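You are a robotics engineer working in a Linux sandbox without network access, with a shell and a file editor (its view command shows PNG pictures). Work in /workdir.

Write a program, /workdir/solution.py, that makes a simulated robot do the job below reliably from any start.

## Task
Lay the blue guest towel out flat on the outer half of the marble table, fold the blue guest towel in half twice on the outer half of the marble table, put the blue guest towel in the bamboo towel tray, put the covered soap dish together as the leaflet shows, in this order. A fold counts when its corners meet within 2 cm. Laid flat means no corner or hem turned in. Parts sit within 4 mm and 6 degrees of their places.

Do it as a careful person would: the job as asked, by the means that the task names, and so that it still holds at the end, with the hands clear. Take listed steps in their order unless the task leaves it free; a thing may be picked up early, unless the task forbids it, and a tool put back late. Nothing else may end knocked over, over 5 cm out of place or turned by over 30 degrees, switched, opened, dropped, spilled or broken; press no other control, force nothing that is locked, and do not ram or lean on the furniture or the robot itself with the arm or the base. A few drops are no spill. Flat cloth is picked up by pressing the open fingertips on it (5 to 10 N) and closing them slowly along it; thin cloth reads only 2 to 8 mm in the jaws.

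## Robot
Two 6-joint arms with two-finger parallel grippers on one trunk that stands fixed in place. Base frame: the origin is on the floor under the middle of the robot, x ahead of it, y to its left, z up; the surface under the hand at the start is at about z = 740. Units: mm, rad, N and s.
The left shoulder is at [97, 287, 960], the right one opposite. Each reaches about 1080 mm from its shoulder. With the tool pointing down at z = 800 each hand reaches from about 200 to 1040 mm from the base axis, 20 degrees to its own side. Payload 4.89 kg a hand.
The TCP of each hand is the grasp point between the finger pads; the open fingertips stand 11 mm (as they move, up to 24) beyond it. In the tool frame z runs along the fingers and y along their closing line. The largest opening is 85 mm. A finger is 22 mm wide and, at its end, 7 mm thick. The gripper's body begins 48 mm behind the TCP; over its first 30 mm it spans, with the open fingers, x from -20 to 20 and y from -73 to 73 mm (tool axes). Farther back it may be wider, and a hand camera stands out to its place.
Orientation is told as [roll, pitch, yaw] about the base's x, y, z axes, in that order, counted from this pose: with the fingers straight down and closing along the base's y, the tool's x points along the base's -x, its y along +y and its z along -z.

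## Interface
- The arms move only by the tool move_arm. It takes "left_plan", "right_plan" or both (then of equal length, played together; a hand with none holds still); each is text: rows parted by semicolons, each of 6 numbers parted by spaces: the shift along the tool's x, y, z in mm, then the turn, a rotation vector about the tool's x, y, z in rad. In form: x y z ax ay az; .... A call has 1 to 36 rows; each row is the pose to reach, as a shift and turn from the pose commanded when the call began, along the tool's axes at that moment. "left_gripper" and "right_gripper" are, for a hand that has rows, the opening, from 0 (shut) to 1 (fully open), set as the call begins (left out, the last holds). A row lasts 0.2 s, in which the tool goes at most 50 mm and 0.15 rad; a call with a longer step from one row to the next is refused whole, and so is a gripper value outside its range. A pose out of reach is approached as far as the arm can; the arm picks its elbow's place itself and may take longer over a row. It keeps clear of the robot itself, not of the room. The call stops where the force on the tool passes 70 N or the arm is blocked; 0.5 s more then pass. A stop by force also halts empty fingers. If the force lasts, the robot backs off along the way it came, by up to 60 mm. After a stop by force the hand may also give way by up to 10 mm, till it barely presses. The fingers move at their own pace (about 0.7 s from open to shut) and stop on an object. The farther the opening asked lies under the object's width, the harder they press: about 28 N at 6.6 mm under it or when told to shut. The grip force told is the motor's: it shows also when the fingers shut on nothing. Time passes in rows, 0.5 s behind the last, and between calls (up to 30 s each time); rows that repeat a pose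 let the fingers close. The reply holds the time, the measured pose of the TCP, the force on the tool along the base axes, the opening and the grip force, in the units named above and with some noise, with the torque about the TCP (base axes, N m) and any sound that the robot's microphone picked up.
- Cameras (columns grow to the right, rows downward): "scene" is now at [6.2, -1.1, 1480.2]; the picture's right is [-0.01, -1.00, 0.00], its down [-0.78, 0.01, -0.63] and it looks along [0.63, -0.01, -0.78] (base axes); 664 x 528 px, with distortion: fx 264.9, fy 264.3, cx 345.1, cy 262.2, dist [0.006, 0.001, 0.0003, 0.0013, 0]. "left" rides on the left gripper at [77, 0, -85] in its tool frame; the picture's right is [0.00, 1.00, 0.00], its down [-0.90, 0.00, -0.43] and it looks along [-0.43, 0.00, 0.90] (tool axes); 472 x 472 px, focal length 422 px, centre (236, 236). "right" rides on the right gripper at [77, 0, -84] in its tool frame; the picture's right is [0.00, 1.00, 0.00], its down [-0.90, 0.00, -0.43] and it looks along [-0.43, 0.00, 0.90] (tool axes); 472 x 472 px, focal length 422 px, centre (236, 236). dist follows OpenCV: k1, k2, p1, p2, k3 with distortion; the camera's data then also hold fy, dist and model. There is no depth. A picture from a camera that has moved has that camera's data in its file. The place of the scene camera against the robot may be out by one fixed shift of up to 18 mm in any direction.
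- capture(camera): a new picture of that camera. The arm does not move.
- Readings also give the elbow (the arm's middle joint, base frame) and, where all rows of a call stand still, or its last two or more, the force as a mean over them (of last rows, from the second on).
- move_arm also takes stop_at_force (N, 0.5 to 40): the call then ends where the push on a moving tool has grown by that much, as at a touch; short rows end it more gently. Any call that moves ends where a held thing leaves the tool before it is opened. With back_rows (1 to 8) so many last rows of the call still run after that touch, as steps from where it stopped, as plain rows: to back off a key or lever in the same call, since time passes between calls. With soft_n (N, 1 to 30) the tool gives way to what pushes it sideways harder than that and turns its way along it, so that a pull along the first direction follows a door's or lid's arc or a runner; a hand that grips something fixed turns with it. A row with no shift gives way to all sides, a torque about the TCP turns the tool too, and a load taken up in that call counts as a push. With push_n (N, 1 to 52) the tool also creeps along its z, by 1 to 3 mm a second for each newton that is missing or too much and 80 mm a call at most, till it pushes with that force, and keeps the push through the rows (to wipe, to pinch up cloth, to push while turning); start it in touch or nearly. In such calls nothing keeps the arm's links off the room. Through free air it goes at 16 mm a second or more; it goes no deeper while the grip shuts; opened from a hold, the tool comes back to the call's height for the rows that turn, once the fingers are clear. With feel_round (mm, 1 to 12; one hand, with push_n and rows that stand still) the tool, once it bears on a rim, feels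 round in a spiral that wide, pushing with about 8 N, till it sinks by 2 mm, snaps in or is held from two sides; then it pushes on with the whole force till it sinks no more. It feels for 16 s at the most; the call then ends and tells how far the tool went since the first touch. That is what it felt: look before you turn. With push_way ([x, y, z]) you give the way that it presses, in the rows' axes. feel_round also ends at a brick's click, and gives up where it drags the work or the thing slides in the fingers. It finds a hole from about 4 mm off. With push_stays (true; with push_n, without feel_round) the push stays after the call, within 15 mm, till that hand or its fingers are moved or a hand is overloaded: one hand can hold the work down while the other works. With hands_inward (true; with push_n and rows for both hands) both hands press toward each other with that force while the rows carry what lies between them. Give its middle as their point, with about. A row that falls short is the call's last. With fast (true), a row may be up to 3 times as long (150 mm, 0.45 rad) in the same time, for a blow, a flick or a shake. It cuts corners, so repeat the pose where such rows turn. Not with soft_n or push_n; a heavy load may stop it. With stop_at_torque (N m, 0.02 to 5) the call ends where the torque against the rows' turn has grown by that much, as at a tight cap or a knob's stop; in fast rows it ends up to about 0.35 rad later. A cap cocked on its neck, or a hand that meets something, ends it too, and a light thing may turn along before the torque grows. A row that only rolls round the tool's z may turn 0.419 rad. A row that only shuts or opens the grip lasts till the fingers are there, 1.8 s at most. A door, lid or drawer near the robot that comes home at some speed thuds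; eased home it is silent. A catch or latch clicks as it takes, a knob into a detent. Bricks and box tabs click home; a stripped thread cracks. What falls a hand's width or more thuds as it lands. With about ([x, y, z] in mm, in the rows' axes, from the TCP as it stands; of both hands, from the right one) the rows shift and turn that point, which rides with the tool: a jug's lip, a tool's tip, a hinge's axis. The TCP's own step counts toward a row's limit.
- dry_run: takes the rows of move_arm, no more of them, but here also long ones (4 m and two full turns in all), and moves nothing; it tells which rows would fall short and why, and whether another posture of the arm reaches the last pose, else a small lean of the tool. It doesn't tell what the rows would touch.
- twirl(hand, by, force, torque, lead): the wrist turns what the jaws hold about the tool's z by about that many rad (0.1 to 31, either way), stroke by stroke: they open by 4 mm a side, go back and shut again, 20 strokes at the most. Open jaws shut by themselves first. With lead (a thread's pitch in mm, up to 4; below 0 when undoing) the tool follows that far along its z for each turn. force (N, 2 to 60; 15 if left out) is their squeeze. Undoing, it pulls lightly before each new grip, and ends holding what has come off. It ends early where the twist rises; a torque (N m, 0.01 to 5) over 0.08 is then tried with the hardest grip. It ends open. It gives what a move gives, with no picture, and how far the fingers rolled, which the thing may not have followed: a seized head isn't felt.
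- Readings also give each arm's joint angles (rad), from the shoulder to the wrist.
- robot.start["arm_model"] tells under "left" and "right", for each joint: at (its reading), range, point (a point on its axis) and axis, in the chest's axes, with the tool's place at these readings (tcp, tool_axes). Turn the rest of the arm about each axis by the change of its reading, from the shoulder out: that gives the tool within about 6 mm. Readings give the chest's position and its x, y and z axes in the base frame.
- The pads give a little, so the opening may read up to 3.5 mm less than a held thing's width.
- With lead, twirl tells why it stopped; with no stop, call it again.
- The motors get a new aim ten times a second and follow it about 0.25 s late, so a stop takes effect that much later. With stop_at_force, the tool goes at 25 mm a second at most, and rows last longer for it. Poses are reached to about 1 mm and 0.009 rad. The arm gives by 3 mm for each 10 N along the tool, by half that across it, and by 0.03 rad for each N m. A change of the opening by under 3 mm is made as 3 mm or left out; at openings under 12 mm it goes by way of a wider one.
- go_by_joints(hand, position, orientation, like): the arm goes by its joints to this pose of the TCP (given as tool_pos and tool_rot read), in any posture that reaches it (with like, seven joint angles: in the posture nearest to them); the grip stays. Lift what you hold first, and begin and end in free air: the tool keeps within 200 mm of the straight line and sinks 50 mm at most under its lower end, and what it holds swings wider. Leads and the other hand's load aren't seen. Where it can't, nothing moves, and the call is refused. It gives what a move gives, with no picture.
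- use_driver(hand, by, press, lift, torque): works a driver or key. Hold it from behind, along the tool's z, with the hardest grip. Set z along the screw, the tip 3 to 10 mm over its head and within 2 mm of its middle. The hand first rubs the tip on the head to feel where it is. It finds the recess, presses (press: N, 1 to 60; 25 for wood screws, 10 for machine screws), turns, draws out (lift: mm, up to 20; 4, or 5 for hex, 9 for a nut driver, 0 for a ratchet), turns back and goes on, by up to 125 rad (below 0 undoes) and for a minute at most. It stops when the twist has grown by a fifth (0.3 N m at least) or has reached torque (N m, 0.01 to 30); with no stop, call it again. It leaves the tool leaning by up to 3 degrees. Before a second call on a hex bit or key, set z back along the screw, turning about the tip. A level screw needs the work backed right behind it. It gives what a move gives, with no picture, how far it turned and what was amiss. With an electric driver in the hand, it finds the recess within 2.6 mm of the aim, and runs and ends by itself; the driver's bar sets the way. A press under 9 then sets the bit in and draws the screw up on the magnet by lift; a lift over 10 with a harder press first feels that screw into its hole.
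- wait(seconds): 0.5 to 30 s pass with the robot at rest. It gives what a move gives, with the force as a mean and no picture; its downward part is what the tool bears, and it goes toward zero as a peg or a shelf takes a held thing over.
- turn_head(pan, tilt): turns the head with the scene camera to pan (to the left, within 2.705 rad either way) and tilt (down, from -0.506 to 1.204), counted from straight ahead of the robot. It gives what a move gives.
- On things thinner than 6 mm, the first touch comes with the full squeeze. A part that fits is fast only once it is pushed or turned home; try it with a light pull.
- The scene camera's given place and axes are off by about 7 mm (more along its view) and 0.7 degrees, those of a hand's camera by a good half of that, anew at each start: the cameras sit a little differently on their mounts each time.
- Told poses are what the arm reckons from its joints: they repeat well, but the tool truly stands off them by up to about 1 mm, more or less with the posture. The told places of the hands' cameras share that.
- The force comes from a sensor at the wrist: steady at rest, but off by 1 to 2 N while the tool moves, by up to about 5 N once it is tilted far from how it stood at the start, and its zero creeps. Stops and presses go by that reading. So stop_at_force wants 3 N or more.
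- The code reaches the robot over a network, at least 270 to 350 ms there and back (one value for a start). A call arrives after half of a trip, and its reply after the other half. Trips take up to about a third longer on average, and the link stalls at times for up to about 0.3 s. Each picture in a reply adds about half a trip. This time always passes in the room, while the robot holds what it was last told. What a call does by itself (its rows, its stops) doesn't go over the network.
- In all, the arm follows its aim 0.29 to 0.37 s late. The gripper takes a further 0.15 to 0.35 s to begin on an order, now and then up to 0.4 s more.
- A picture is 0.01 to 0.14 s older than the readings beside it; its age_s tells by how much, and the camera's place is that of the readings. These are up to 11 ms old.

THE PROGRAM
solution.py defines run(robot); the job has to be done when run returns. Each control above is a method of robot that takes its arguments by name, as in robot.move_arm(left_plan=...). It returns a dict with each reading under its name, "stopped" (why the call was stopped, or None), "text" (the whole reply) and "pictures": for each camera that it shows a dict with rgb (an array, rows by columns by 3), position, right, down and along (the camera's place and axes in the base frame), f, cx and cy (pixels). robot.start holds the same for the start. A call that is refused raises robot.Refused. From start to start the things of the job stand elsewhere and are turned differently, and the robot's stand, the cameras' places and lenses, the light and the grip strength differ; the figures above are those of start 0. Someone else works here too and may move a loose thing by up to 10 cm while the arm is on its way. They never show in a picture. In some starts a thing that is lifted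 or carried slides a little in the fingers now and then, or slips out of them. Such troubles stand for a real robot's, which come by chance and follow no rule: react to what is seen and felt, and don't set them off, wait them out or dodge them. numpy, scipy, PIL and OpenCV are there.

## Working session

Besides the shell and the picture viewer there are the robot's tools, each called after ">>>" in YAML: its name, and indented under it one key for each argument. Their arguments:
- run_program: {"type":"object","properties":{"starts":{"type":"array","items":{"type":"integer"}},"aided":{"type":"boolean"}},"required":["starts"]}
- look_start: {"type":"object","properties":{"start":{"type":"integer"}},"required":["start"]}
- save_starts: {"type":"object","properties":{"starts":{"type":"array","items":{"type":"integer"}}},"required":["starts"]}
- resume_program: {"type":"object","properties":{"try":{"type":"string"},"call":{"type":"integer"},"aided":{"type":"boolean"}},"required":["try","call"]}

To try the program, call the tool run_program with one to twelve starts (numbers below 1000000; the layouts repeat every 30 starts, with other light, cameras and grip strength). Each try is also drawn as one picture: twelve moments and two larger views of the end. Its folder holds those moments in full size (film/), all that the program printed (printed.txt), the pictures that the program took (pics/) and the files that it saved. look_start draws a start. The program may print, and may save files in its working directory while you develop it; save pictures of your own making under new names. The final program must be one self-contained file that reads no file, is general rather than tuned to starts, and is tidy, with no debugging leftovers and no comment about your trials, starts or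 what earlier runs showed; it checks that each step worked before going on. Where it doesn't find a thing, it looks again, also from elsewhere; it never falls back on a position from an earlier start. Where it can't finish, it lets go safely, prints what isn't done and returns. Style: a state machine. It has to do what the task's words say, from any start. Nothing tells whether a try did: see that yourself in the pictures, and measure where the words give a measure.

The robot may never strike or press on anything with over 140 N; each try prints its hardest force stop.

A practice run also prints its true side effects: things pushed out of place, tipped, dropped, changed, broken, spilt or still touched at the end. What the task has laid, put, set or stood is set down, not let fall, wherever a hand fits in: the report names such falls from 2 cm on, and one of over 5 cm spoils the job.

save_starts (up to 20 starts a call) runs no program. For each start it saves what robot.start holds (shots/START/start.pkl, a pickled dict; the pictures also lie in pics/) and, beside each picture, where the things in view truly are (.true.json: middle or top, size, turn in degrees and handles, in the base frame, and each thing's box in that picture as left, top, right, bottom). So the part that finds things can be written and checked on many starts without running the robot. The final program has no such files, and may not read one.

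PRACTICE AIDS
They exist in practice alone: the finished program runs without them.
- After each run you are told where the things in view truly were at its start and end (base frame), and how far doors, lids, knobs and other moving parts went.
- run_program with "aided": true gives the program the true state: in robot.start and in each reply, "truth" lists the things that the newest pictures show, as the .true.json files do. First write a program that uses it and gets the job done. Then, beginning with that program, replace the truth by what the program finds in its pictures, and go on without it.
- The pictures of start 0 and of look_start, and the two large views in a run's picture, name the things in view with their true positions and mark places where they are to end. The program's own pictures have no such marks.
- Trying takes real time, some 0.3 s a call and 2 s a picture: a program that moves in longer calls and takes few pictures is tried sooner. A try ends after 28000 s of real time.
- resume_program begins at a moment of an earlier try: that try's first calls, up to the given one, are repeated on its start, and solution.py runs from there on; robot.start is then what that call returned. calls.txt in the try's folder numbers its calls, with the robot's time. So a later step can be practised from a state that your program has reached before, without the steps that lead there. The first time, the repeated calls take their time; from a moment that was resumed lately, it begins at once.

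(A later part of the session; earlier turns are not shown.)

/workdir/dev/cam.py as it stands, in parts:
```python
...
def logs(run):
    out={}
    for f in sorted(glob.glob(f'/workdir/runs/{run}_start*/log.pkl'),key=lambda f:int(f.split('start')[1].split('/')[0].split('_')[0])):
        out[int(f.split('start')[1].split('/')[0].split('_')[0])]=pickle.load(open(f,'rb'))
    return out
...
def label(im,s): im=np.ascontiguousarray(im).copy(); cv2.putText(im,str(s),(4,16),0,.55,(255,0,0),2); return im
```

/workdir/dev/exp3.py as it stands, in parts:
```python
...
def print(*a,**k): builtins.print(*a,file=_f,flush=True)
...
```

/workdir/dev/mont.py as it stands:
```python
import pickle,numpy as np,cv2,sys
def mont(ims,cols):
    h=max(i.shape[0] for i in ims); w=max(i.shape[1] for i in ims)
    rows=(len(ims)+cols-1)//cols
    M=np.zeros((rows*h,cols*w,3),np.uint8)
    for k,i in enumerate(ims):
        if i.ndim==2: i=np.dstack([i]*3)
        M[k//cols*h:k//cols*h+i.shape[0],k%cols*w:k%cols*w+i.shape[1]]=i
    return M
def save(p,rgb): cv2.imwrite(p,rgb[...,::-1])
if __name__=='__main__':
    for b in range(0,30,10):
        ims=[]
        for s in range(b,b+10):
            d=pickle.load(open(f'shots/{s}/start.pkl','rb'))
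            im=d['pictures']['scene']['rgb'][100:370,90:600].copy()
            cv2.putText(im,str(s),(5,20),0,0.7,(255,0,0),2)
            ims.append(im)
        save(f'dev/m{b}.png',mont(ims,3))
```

>>> run_program:
  starts: [0,4,10,21,12,14]
  aided: true

```text
start 0: the program ran to its end; ended at 36 s after 22 calls; force stops 0; side effects: none; picture: runs/008_start0/film.png
truly, at the start (base frame, mm): blue guest towel middle [611.0, -11.0, 762.0], its own corners [[713.0, -77.0, 743.0], [600.0, -56.0, 743.0], [502.0, -104.0, 759.0], [613.0, 149.0, 748.0]], 29% lying open; outer half of the marble table top [613.0, 0.0, 740.0], turned 90.0 degrees; tray top [527.0, -401.0, 746.0], turned -90.0 degrees; bamboo drain grid middle [512.0, 440.0, 755.0], turned -120.0 degrees; lavender guest soap middle [429.0, 292.0, 757.0], turned -98.0 degrees; lavender guest soap middle [515.0, 263.0, 759.0], turned 147.0 degrees; china soap dish cover middle [744.0, 455.0, 786.0], turned -105.0 degrees; china soap dish middle [620.0, 355.0, 758.0], turned -90.0 degrees; soap board middle [608.0, 355.0, 744.0], turned -90.0 degrees; bamboo towel tray middle [527.0, -401.0, 754.0], turned -90.0 degrees
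truly, at the end (base frame, mm): blue guest towel middle [557.0, 160.0, 756.0], its own corners [[701.0, 223.0, 743.0], [549.0, 28.0, 743.0], [445.0, 295.0, 779.0], [714.0, 209.0, 749.0]], 40% lying open; outer half of the marble table top [613.0, 0.0, 740.0], turned 90.0 degrees; tray top [527.0, -401.0, 746.0], turned -90.0 degrees; bamboo drain grid middle [512.0, 440.0, 755.0], turned -120.0 degrees; lavender guest soap middle [429.0, 292.0, 757.0], turned -98.0 degrees; lavender guest soap middle [515.0, 263.0, 759.0], turned 147.0 degrees; china soap dish cover middle [744.0, 455.0, 786.0], turned -105.0 degrees; china soap dish middle [620.0, 355.0, 758.0], turned -90.0 degrees; bamboo towel tray middle [527.0, -401.0, 754.0], turned -90.0 degrees; soap board middle [608.0, 355.0, 744.0], turned -90.0 degrees

start 4: the program ran to its end; ended at 34 s after 22 calls; force stops 0; side effects: none; picture: runs/008_start4/film.png
truly, at the start (base frame, mm): blue guest towel middle [607.0, 2.0, 762.0], its own corners [[706.0, -71.0, 743.0], [595.0, -28.0, 743.0], [503.0, -64.0, 778.0], [642.0, 167.0, 746.0]], 29% lying open; outer half of the marble table top [613.0, 50.0, 740.0], turned 90.0 degrees; tray top [547.0, -306.0, 746.0], turned -89.0 degrees; bamboo drain grid middle [533.0, 346.0, 755.0], turned -91.0 degrees; lavender guest soap middle [427.0, 380.0, 757.0], turned 127.0 degrees; lavender guest soap middle [718.0, 331.0, 759.0], turned 85.0 degrees; china soap dish cover middle [759.0, 468.0, 787.0], turned 151.0 degrees; china soap dish middle [620.0, 405.0, 758.0], turned -90.0 degrees; soap board middle [608.0, 405.0, 744.0], turned -90.0 degrees; bamboo towel tray middle [547.0, -306.0, 754.0], turned -89.0 degrees
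truly, at the end (base frame, mm): blue guest towel middle [547.0, 249.0, 759.0], its own corners [[694.0, 283.0, 743.0], [520.0, 113.0, 743.0], [451.0, 373.0, 779.0], [707.0, 289.0, 743.0]], 42% lying open; outer half of the marble table top [613.0, 50.0, 740.0], turned 90.0 degrees; tray top [547.0, -306.0, 746.0], turned -89.0 degrees; bamboo drain grid middle [533.0, 346.0, 755.0], turned -91.0 degrees; lavender guest soap middle [427.0, 380.0, 757.0], turned 127.0 degrees; lavender guest soap middle [722.0, 339.0, 759.0], turned 83.0 degrees; china soap dish cover middle [759.0, 468.0, 787.0], turned 151.0 degrees; china soap dish middle [620.0, 405.0, 758.0], turned -90.0 degrees; soap board middle [608.0, 405.0, 744.0], turned -90.0 degrees; bamboo towel tray middle [547.0, -306.0, 754.0], turned -89.0 degrees

start 10: the program ran to its end; ended at 34 s after 22 calls; force stops 0; side effects: none; picture: runs/008_start10/film.png
truly, at the start (base frame, mm): blue guest towel middle [487.0, 90.0, 763.0], its own corners [[586.0, 13.0, 743.0], [470.0, 50.0, 743.0], [376.0, -4.0, 757.0], [494.0, 233.0, 768.0]], 24% lying open; outer half of the marble table top [513.0, 50.0, 740.0], turned 90.0 degrees; tray top [438.0, -337.0, 746.0], turned -88.0 degrees; bamboo drain grid middle [399.0, 442.0, 759.0], turned 164.0 degrees; lavender guest soap middle [362.0, 355.0, 759.0], turned -86.0 degrees; lavender guest soap middle [428.0, 355.0, 759.0], turned -93.0 degrees; china soap dish cover middle [633.0, 405.0, 787.0], turned -90.0 degrees; china soap dish middle [520.0, 405.0, 758.0], turned -90.0 degrees; soap board middle [508.0, 405.0, 744.0], turned -90.0 degrees; bamboo towel tray middle [438.0, -337.0, 754.0], turned -88.0 degrees; soap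 dish leaflet middle [824.0, 206.0, 873.0], turned -90.0 degrees
truly, at the end (base frame, mm): blue guest towel middle [450.0, 235.0, 757.0], its own corners [[596.0, 248.0, 743.0], [410.0, 131.0, 743.0], [384.0, 186.0, 749.0], [619.0, 271.0, 745.0]], 37% lying open; outer half of the marble table top [513.0, 50.0, 740.0], turned 90.0 degrees; tray top [438.0, -337.0, 746.0], turned -88.0 degrees; bamboo drain grid middle [399.0, 442.0, 759.0], turned 164.0 degrees; lavender guest soap middle [362.0, 355.0, 759.0], turned -86.0 degrees; lavender guest soap middle [428.0, 355.0, 759.0], turned -93.0 degrees; china soap dish cover middle [633.0, 405.0, 787.0], turned -90.0 degrees; china soap dish middle [520.0, 405.0, 758.0], turned -90.0 degrees; soap board middle [508.0, 405.0, 744.0], turned -90.0 degrees; bamboo towel tray middle [438.0, -337.0, 754.0], turned -88.0 degrees

start 21: the program ran to its end; ended at 35 s after 22 calls; force stops 0; side effects: none; picture: runs/008_start21/film.png
truly, at the start (base frame, mm): blue guest towel middle [614.0, 179.0, 763.0], its own corners [[708.0, 96.0, 743.0], [595.0, 139.0, 743.0], [509.0, 91.0, 747.0], [631.0, 321.0, 755.0]], 24% lying open; tray top [548.0, -180.0, 746.0], turned -90.0 degrees; bamboo drain grid middle [521.0, 624.0, 755.0], turned -73.0 degrees; lavender guest soap middle [427.0, 582.0, 757.0], turned 55.0 degrees; lavender guest soap middle [711.0, 449.0, 757.0], turned -58.0 degrees; china soap dish cover middle [742.0, 640.0, 787.0], turned 70.0 degrees; china soap dish middle [620.0, 555.0, 758.0], turned -90.0 degrees; soap board middle [608.0, 555.0, 744.0], turned -90.0 degrees; bamboo towel tray middle [548.0, -180.0, 754.0], turned -90.0 degrees
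truly, at the end (base frame, mm): blue guest towel middle [527.0, 381.0, 755.0], its own corners [[682.0, 415.0, 743.0], [526.0, 181.0, 747.0], [482.0, 506.0, 755.0], [692.0, 414.0, 750.0]], 44% lying open; outer half of the marble table top [613.0, 200.0, 740.0], turned 90.0 degrees; tray top [548.0, -180.0, 746.0], turned -90.0 degrees; bamboo drain grid middle [521.0, 624.0, 755.0], turned -73.0 degrees; lavender guest soap middle [427.0, 582.0, 757.0], turned 55.0 degrees; lavender guest soap middle [716.0, 456.0, 758.0], turned -41.0 degrees; china soap dish cover middle [742.0, 640.0, 787.0], turned 70.0 degrees; bamboo towel tray middle [548.0, -180.0, 754.0], turned -90.0 degrees; china soap dish middle [620.0, 555.0, 758.0], turned -90.0 degrees; soap board middle [608.0, 555.0, 744.0], turned -90.0 degrees

start 12: the program ran to its end; ended at 111 s after 73 calls; force stops 0; side effects: none; picture: runs/008_start12/film.png
truly, at the start (base frame, mm): blue guest towel middle [613.0, 166.0, 759.0], its own corners [[716.0, 85.0, 743.0], [602.0, 119.0, 742.0], [474.0, 94.0, 763.0], [625.0, 328.0, 746.0]], 33% lying open; outer half of the marble table top [613.0, 100.0, 740.0], turned 90.0 degrees; tray top [537.0, -306.0, 746.0], turned -91.0 degrees; bamboo drain grid middle [488.0, 559.0, 758.0], turned -15.0 degrees; lavender guest soap middle [471.0, 371.0, 759.0], turned 85.0 degrees; lavender guest soap middle [443.0, 462.0, 759.0], turned -7.0 degrees; china soap dish cover middle [766.0, 551.0, 785.0], turned 36.0 degrees; china soap dish middle [620.0, 455.0, 758.0], turned -90.0 degrees; soap board middle [608.0, 455.0, 744.0], turned -90.0 degrees; soap dish leaflet middle [909.0, 142.0, 873.0], turned -86.0 degrees; bamboo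 towel tray middle [537.0, -306.0, 754.0], turned -91.0 degrees
truly, at the end (base frame, mm): blue guest towel middle [517.0, -295.0, 758.0], its own corners [[449.0, -379.0, 749.0], [472.0, -392.0, 754.0], [471.0, -387.0, 779.0], [461.0, -429.0, 749.0]], 27% lying open; outer half of the marble table top [613.0, 100.0, 740.0], turned 90.0 degrees; tray top [537.0, -306.0, 746.0], turned -91.0 degrees; bamboo drain grid middle [488.0, 559.0, 758.0], turned -15.0 degrees; lavender guest soap middle [471.0, 371.0, 759.0], turned 85.0 degrees; lavender guest soap middle [443.0, 462.0, 759.0], turned -7.0 degrees; china soap dish cover middle [766.0, 551.0, 785.0], turned 36.0 degrees; bamboo towel tray middle [537.0, -306.0, 754.0], turned -91.0 degrees; china soap dish middle [620.0, 455.0, 758.0], turned -90.0 degrees; soap board middle [608.0, 455.0, 744.0], turned -90.0 degrees

start 14: the program ran to its end; ended at 34 s after 22 calls; force stops 0; side effects: none; picture: runs/008_start14/film.png
truly, at the start (base frame, mm): blue guest towel middle [635.0, 183.0, 760.0], its own corners [[717.0, 83.0, 743.0], [610.0, 139.0, 743.0], [480.0, 148.0, 743.0], [682.0, 340.0, 748.0]], 34% lying open; outer half of the marble table top [613.0, 150.0, 740.0], turned 90.0 degrees; tray top [539.0, -262.0, 746.0], turned -89.0 degrees; bamboo drain grid middle [492.0, 596.0, 759.0], turned -156.0 degrees; lavender guest soap middle [460.0, 399.0, 757.0], turned -136.0 degrees; lavender guest soap middle [485.0, 467.0, 759.0], turned 172.0 degrees; china soap dish cover middle [733.0, 505.0, 787.0], turned -90.0 degrees; china soap dish middle [620.0, 505.0, 758.0], turned -90.0 degrees; soap board middle [608.0, 505.0, 744.0], turned -90.0 degrees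; bamboo towel tray middle [539.0, -262.0, 754.0], turned -89.0 degrees
truly, at the end (base frame, mm): blue guest towel middle [557.0, 302.0, 756.0], its own corners [[671.0, 395.0, 743.0], [566.0, 178.0, 743.0], [433.0, 405.0, 773.0], [715.0, 342.0, 743.0]], 37% lying open; outer half of the marble table top [613.0, 150.0, 740.0], turned 90.0 degrees; tray top [539.0, -262.0, 746.0], turned -89.0 degrees; bamboo drain grid middle [492.0, 596.0, 759.0], turned -156.0 degrees; lavender guest soap middle [460.0, 399.0, 757.0], turned -136.0 degrees; lavender guest soap middle [485.0, 467.0, 759.0], turned 172.0 degrees; china soap dish cover middle [733.0, 505.0, 787.0], turned -90.0 degrees; bamboo towel tray middle [539.0, -262.0, 754.0], turned -89.0 degrees; china soap dish middle [620.0, 505.0, 758.0], turned -90.0 degrees; soap board middle [608.0, 505.0, 744.0], turned -90.0 degrees
```

```bash
cd /workdir; for s in 0 4 10 21 12 14; do echo == $s; grep -E -A1 "shut|span|err|wall" runs/008_start$s/log.txt | grep -vE "^--|down|push|lay|arc|carry" | cut -c1-170; done
```

```text
== 0
 11.9 shut l [612.1 138.4 767.3] F[ 0.3 -0.9  7. ] w3.6 g28 | r [713.8 -70.4 769. ] F[0.8 0.5 6.3] w0.0 g23 
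   towel Ashut [[718, -88, 743], [601, -60, 743], [515, -95, 775], [612, 139, 747]] open 0.31 top 811.0
 16.4 lift l [ 463.3  158.7 1097.2] F[ 0.   0.2 -0.9] w3.1 g28 | r [ 462.2 -168.7 1096.3] F[0.4 0.1 0.2] w0.0 g23 
span 424.9019910939746
wall 175.48482060432434
== 4
 10.2 shut l [639.1 157.  766.3] F[-1.   0.3  6.5] w3.1 g44 | r [704.9 -64.2 775.2] F[-0.1  1.8  6.4] w0.0 g36 
   towel Ashut [[707, -87, 743], [597, -29, 742], [507, -57, 775], [639, 158, 746]] open 0.32 top 804.0
 14.5 lift l [ 464.4  241.6 1096.9] F[ 0.2  0.3 -0.8] w3.1 g44 | r [ 463.7  -91.7 1096.9] F[-0.3 -0.5 -0.6] w0.0 g35 
span 430.7001155534859
wall 171.8218514919281
== 10
 10.7 shut l [491.7 222.9 770.6] F[ 1.  -1.   7.9] w4.1 g31 | r [586.6  19.1 767.4] F[-1.2  1.   6.6] w0.0 g23 
   towel Ashut [[585, 19, 741], [471, 50, 743], [365, 17, 776], [489, 224, 752]] open 0.28 top 800.0
 15.0 lift l [ 363.3  223.9 1098.4] F[ 0.7 -0.3  0. ] w3.5 g31 | r [ 363.8 -103.9 1098.5] F[-0.4 -0.1 -0.2] w0.0 g22 
span 426.10079420622424
wall 198.96820425987244
== 21
 10.4 shut l [636.1 311.5 768.3] F[-1.3  0.2  7.9] w2.4 g44 | r [707.7 102.5 767. ] F[0.7 1.2 6.2] w0.0 g34 
   towel Ashut [[713, 103, 742], [598, 133, 743], [512, 91, 749], [634, 310, 757]] open 0.26 top 807.0
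 15.0 lift l [ 463.   360.9 1097.4] F[ 0.1 -0.5 -0.2] w2.0 g44 | r [ 463.3   32.  1097.5] F[ 0.   0.1 -0.2] w0.0 g33 
span 427.0007575750887
wall 194.83471393585205
== 12
 11.6 shut l [623.7 317.6 767. ] F[ 1.3 -0.8  5.9] w3.6 g28 | r [713.5  90.  766.6] F[ 1.1 -0.7  5.8] w2.5 g29 
   towel Ashut [[719, 93, 741], [604, 117, 742], [456, 113, 743], [624, 319, 745]] open 0.35 top 801.0
 16.9 lift l [ 464.7  260.1 1096.5] F[ 0.2  0.2 -0.3] w3.6 g29 | r [ 465.6  -70.1 1097.7] F[-0.2 -0.6 -0.3] w1.4 g29 
span 427.2030288802724
 46.3 shut l [693.8 308.1 767.7] F[-1.4  0.1  6.8] w3.2 g29 | r [693.4 -98.9 766.7] F[-1.4  1.2  6.1] w4.0 g28 
   towel F1shut [[693, -104, 759], [430, -111, 746], [436, 335, 743], [696, 310, 742]] open 0.96 top 759.0
fold1 err [-9.  4. 16.] [-18.  19.  -4.]
 63.8  l [499.1 333.1 896.9] F[ 0.8  0.2 -0.2] w36.4 g0 | r [ 483.4 -305.8 1047.6] F[-0.3 -0.3  0.4] w36.0 g0 
 71.2 shut l [497.7 320.2 768.3] F[-0.4 -1.7  8.2] w7.2 g18 
   towel F2shut [[385, -66, 740], [404, -85, 745], [456, 329, 756], [452, 347, 756]] open 0.48 top 771.0
fold2 err [[-12.2  12.8  -9.2]
 [  5.8  -5.2  -4.2]
 94.4 shut r [453.7 -75.5 777.5] F[-1.9 -1.3  8.5] w11.2 g24 
   towel Cshut [[389, -72, 739], [418, -83, 743], [413, -55, 776], [419, -104, 743]] open 0.25 top 798.0
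tray err [[-14.2  17.8  -8.8]
 [  8.8   4.8  -3.8]
wall 568.0223205089569
== 14
 11.1 shut l [676.6 331.6 767.4] F[0.3 0.1 5.8] w3.2 g31 | r [718.4  89.7 767.1] F[0.5 0.8 6.7] w0.0 g25 
   towel Ashut [[721, 88, 741], [610, 138, 743], [475, 165, 743], [678, 331, 749]] open 0.35 top 809.0
 15.7 lift l [ 461.8  296.  1097.2] F[ 1.   0.  -0.6] w3.2 g31 | r [ 463.8  -37.7 1096.2] F[ 0.   0.1 -0.5] w0.0 g25 
span 431.50666661540515
wall 166.9048228263855
```

```bash
cd /workdir; sed -n 12,200p runs/008_start12/log.txt | cut -c1-200; python3 - <<'E'
import sys; sys.path.insert(0,'/workdir/dev')
from cam import *
L=logs('008')[12]
ims=[label(cv2.resize(e['pic']['rgb'],(300,300),interpolation=cv2.INTER_AREA),e['tag']+' '+e['cam'][0]) for e in L[2:]]
print(len(ims))
save('/workdir/dev/a.png',mont(ims[:25],5)); save('/workdir/dev/b.png',mont(ims[25:],5))
E
```

```text
span 427.2030288802724
 28.3 lay l [692.6 309.2 766.7] F[-1.5 -0.2  6.3] w3.6 g29 | r [ 693.1 -117.7  766.4] F[-0.3  0.4  2.1] w2.2 g29 
   towel laid [[697, -115, 741], [417, -116, 746], [413, 329, 743], [694, 310, 745]] open 1.0 top 755.0
 31.9 open l [692.6 309.3 766.3] F[1.1 0.2 1. ] w36.4 g0 | r [ 691.7 -117.9  766. ] F[-0.1 -0.7  0.9] w36.0 g0 
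   towel opened [[684, -103, 742], [417, -116, 746], [413, 329, 743], [694, 316, 743]] open 0.98 top 757.0
 36.6 over l [ 464.5  244.3 1076.1] F[-0.7  0.2 -0.6] w36.4 g0 | r [ 465.   -55.2 1078. ] F[-0.3 -0.6  0.1] w36.0 g0 
   towel flat [[704, -114, 745], [417, -116, 747], [413, 329, 743], [704, 322, 743]] open 1.0 top 751.0
 41.8 F1 down l [693.3 308.4 767.7] F[-0.1  0.4 -0.5] w40.3 g0 | r [693.  -99.2 768. ] F[-0.2  0.   0.7] w40.0 g0 
 43.3 push l [693.6 308.5 765. ] F[-0.9  0.5  7.6] w40.7 g1 | r [693.6 -99.1 765.2] F[-1.  -0.4  6.3] w40.3 g1 
   towel F1push [[704, -113, 749], [417, -116, 747], [413, 329, 743], [702, 322, 743]] open 1.0 top 749.0
 46.3 shut l [693.8 308.1 767.7] F[-1.4  0.1  6.8] w3.2 g29 | r [693.4 -98.9 766.7] F[-1.4  1.2  6.1] w4.0 g28 
   towel F1shut [[693, -104, 759], [430, -111, 746], [436, 335, 743], [696, 310, 742]] open 0.96 top 759.0
 50.6 arc l [477.3 320.1 809.9] F[-0.1 -1.6 -0.1] w3.2 g29 | r [472.  -98.1 809.8] F[-0.2  0.7  0.2] w4.0 g29 
   towel F1arc [[472, -103, 802], [430, -111, 747], [436, 335, 743], [479, 322, 785]] open 0.51 top 802.0
 53.1 end l [454.1 321.  774.4] F[ 1.  -3.5  3.7] w3.2 g29 | r [448.  -97.5 773.6] F[1.2 2.4 2.3] w4.0 g29 
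   towel F1end [[448, -102, 766], [418, -108, 743], [440, 339, 743], [456, 323, 749]] open 0.48 top 774.0
 56.3 open l [454.1 320.7 774.6] F[-0.2 -1.   0.6] w36.4 g0 | r [448.1 -97.4 773. ] F[ 0.5 -0.8  1.4] w36.0 g0 
   towel F1open [[448, -99, 760], [403, -106, 743], [453, 338, 743], [472, 322, 751]] open 0.49 top 778.0
 60.6 over l [ 464.   246.7 1077.5] F[ 0.1 -0.4 -0.9] w36.4 g0 | r [ 463.4  -55.8 1077.1] F[-0.5  0.7 -0.1] w36.0 g0 
   towel fold1 [[385, -86, 740], [403, -105, 744], [449, 336, 743], [440, 340, 759]] open 0.51 top 763.0
fold1 err [-9.  4. 16.] [-18.  19.  -4.]
 63.8  l [499.1 333.1 896.9] F[ 0.8  0.2 -0.2] w36.4 g0 | r [ 483.4 -305.8 1047.6] F[-0.3 -0.3  0.4] w36.0 g0 
 65.5 F2 down l [497.2 321.6 775.6] F[ 0.   0.5 -0.9] w50.4 g0 
 67.0 push l [497.1 320.6 767.2] F[ 0.2  0.3 -0.6] w50.4 g0 
   towel F2push [[385, -86, 740], [403, -105, 744], [449, 336, 743], [440, 340, 759]] open 0.51 top 763.0
 71.2 shut l [497.7 320.2 768.3] F[-0.4 -1.7  8.2] w7.2 g18 
   towel F2shut [[385, -66, 740], [404, -85, 745], [456, 329, 756], [452, 347, 756]] open 0.48 top 771.0
 74.2 arc l [474.6 134.  903.4] F[ 1.2  0.7 -0.8] w5.0 g28 
   towel F2mid [[385, -66, 740], [404, -85, 745], [436, 149, 892], [434, 165, 894]] open 0.32 top 908.0
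 77.6 arc l [454.2 -28.7 823.8] F[-0.1 -0.2 -0.9] w5.0 g29 
   towel F2arc [[385, -67, 740], [404, -86, 744], [416, -15, 813], [414, 2, 815]] open 0.27 top 839.0
 79.8 end l [451.  -58.9 782.9] F[0.9 1.5 1.6] w5.0 g29 
   towel F2end [[385, -76, 739], [404, -95, 745], [415, -44, 775], [413, -28, 779]] open 0.26 top 801.0
 82.0 open l [451.  -59.2 782. ] F[ 0.6  0.2 -0.4] w45.4 g0 
   towel F2open [[386, -68, 739], [404, -86, 745], [412, -62, 764], [395, -92, 785]] open 0.26 top 792.0
 86.6  l [463.3 245.  996.8] F[ 0.7 -0.1  0. ] w45.4 g0 | r [483.2 -55.5 996.5] F[-0.5 -0.4 -0.1] w36.0 g0 
   towel fold2 [[385, -68, 738], [403, -86, 743], [409, -64, 765], [392, -105, 743]] open 0.28 top 792.0
fold2 err [[-12.2  12.8  -9.2]
 [  5.8  -5.2  -4.2]
 [ 11.8  16.8  17.8]
 [ -5.2 -24.2  -4.2]]
 89.3 C down r [453.  -76.4 783. ] F[-0.3 -0.2  0.7] w69.8 g0 
 90.8 push r [453.2 -75.7 776.4] F[-0.3 -0.3  0. ] w69.8 g0 
   towel Cpush [[385, -68, 738], [403, -86, 743], [409, -64, 765], [392, -105, 743]] open 0.28 top 792.0
 94.4 shut r [453.7 -75.5 777.5] F[-1.9 -1.3  8.5] w11.2 g24 
   towel Cshut [[389, -72, 739], [418, -83, 743], [413, -55, 776], [419, -104, 743]] open 0.25 top 798.0
 98.8 carry r [ 516.2 -205.8 1006.9] F[-0.3 -0.3 -0.4] w8.3 g29 
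   towel Chang [[448, -210, 971], [477, -210, 973], [476, -185, 1001], [481, -232, 955]] open 0.1 top 1014.0
104.2 lay r [ 515.3 -385.9  785.5] F[0.5 3.3 6.1] w7.9 g27 
   towel Cend [[450, -386, 749], [475, -399, 756], [474, -367, 778], [487, -423, 749]] open 0.25 top 804.0
107.4 open r [ 515.2 -385.8  786.1] F[-0.4 -0.5  0.6] w54.7 g0 
   towel Copen [[450, -379, 749], [474, -391, 754], [474, -386, 777], [464, -428, 749]] open 0.27 top 791.0
110.0  r [ 505.1 -305.3  997.4] F[ 0.6 -0.8 -0.5] w54.7 g0 
   towel tray [[449, -379, 749], [472, -392, 754], [471, -387, 779], [461, -429, 749]] open 0.27 top 790.0
tray err [[-14.2  17.8  -8.8]
 [  8.8   4.8  -3.8]
 [  7.8   9.8  21.2]
 [ -2.2 -32.2  -8.8]]
wall 568.0223205089569
39
```

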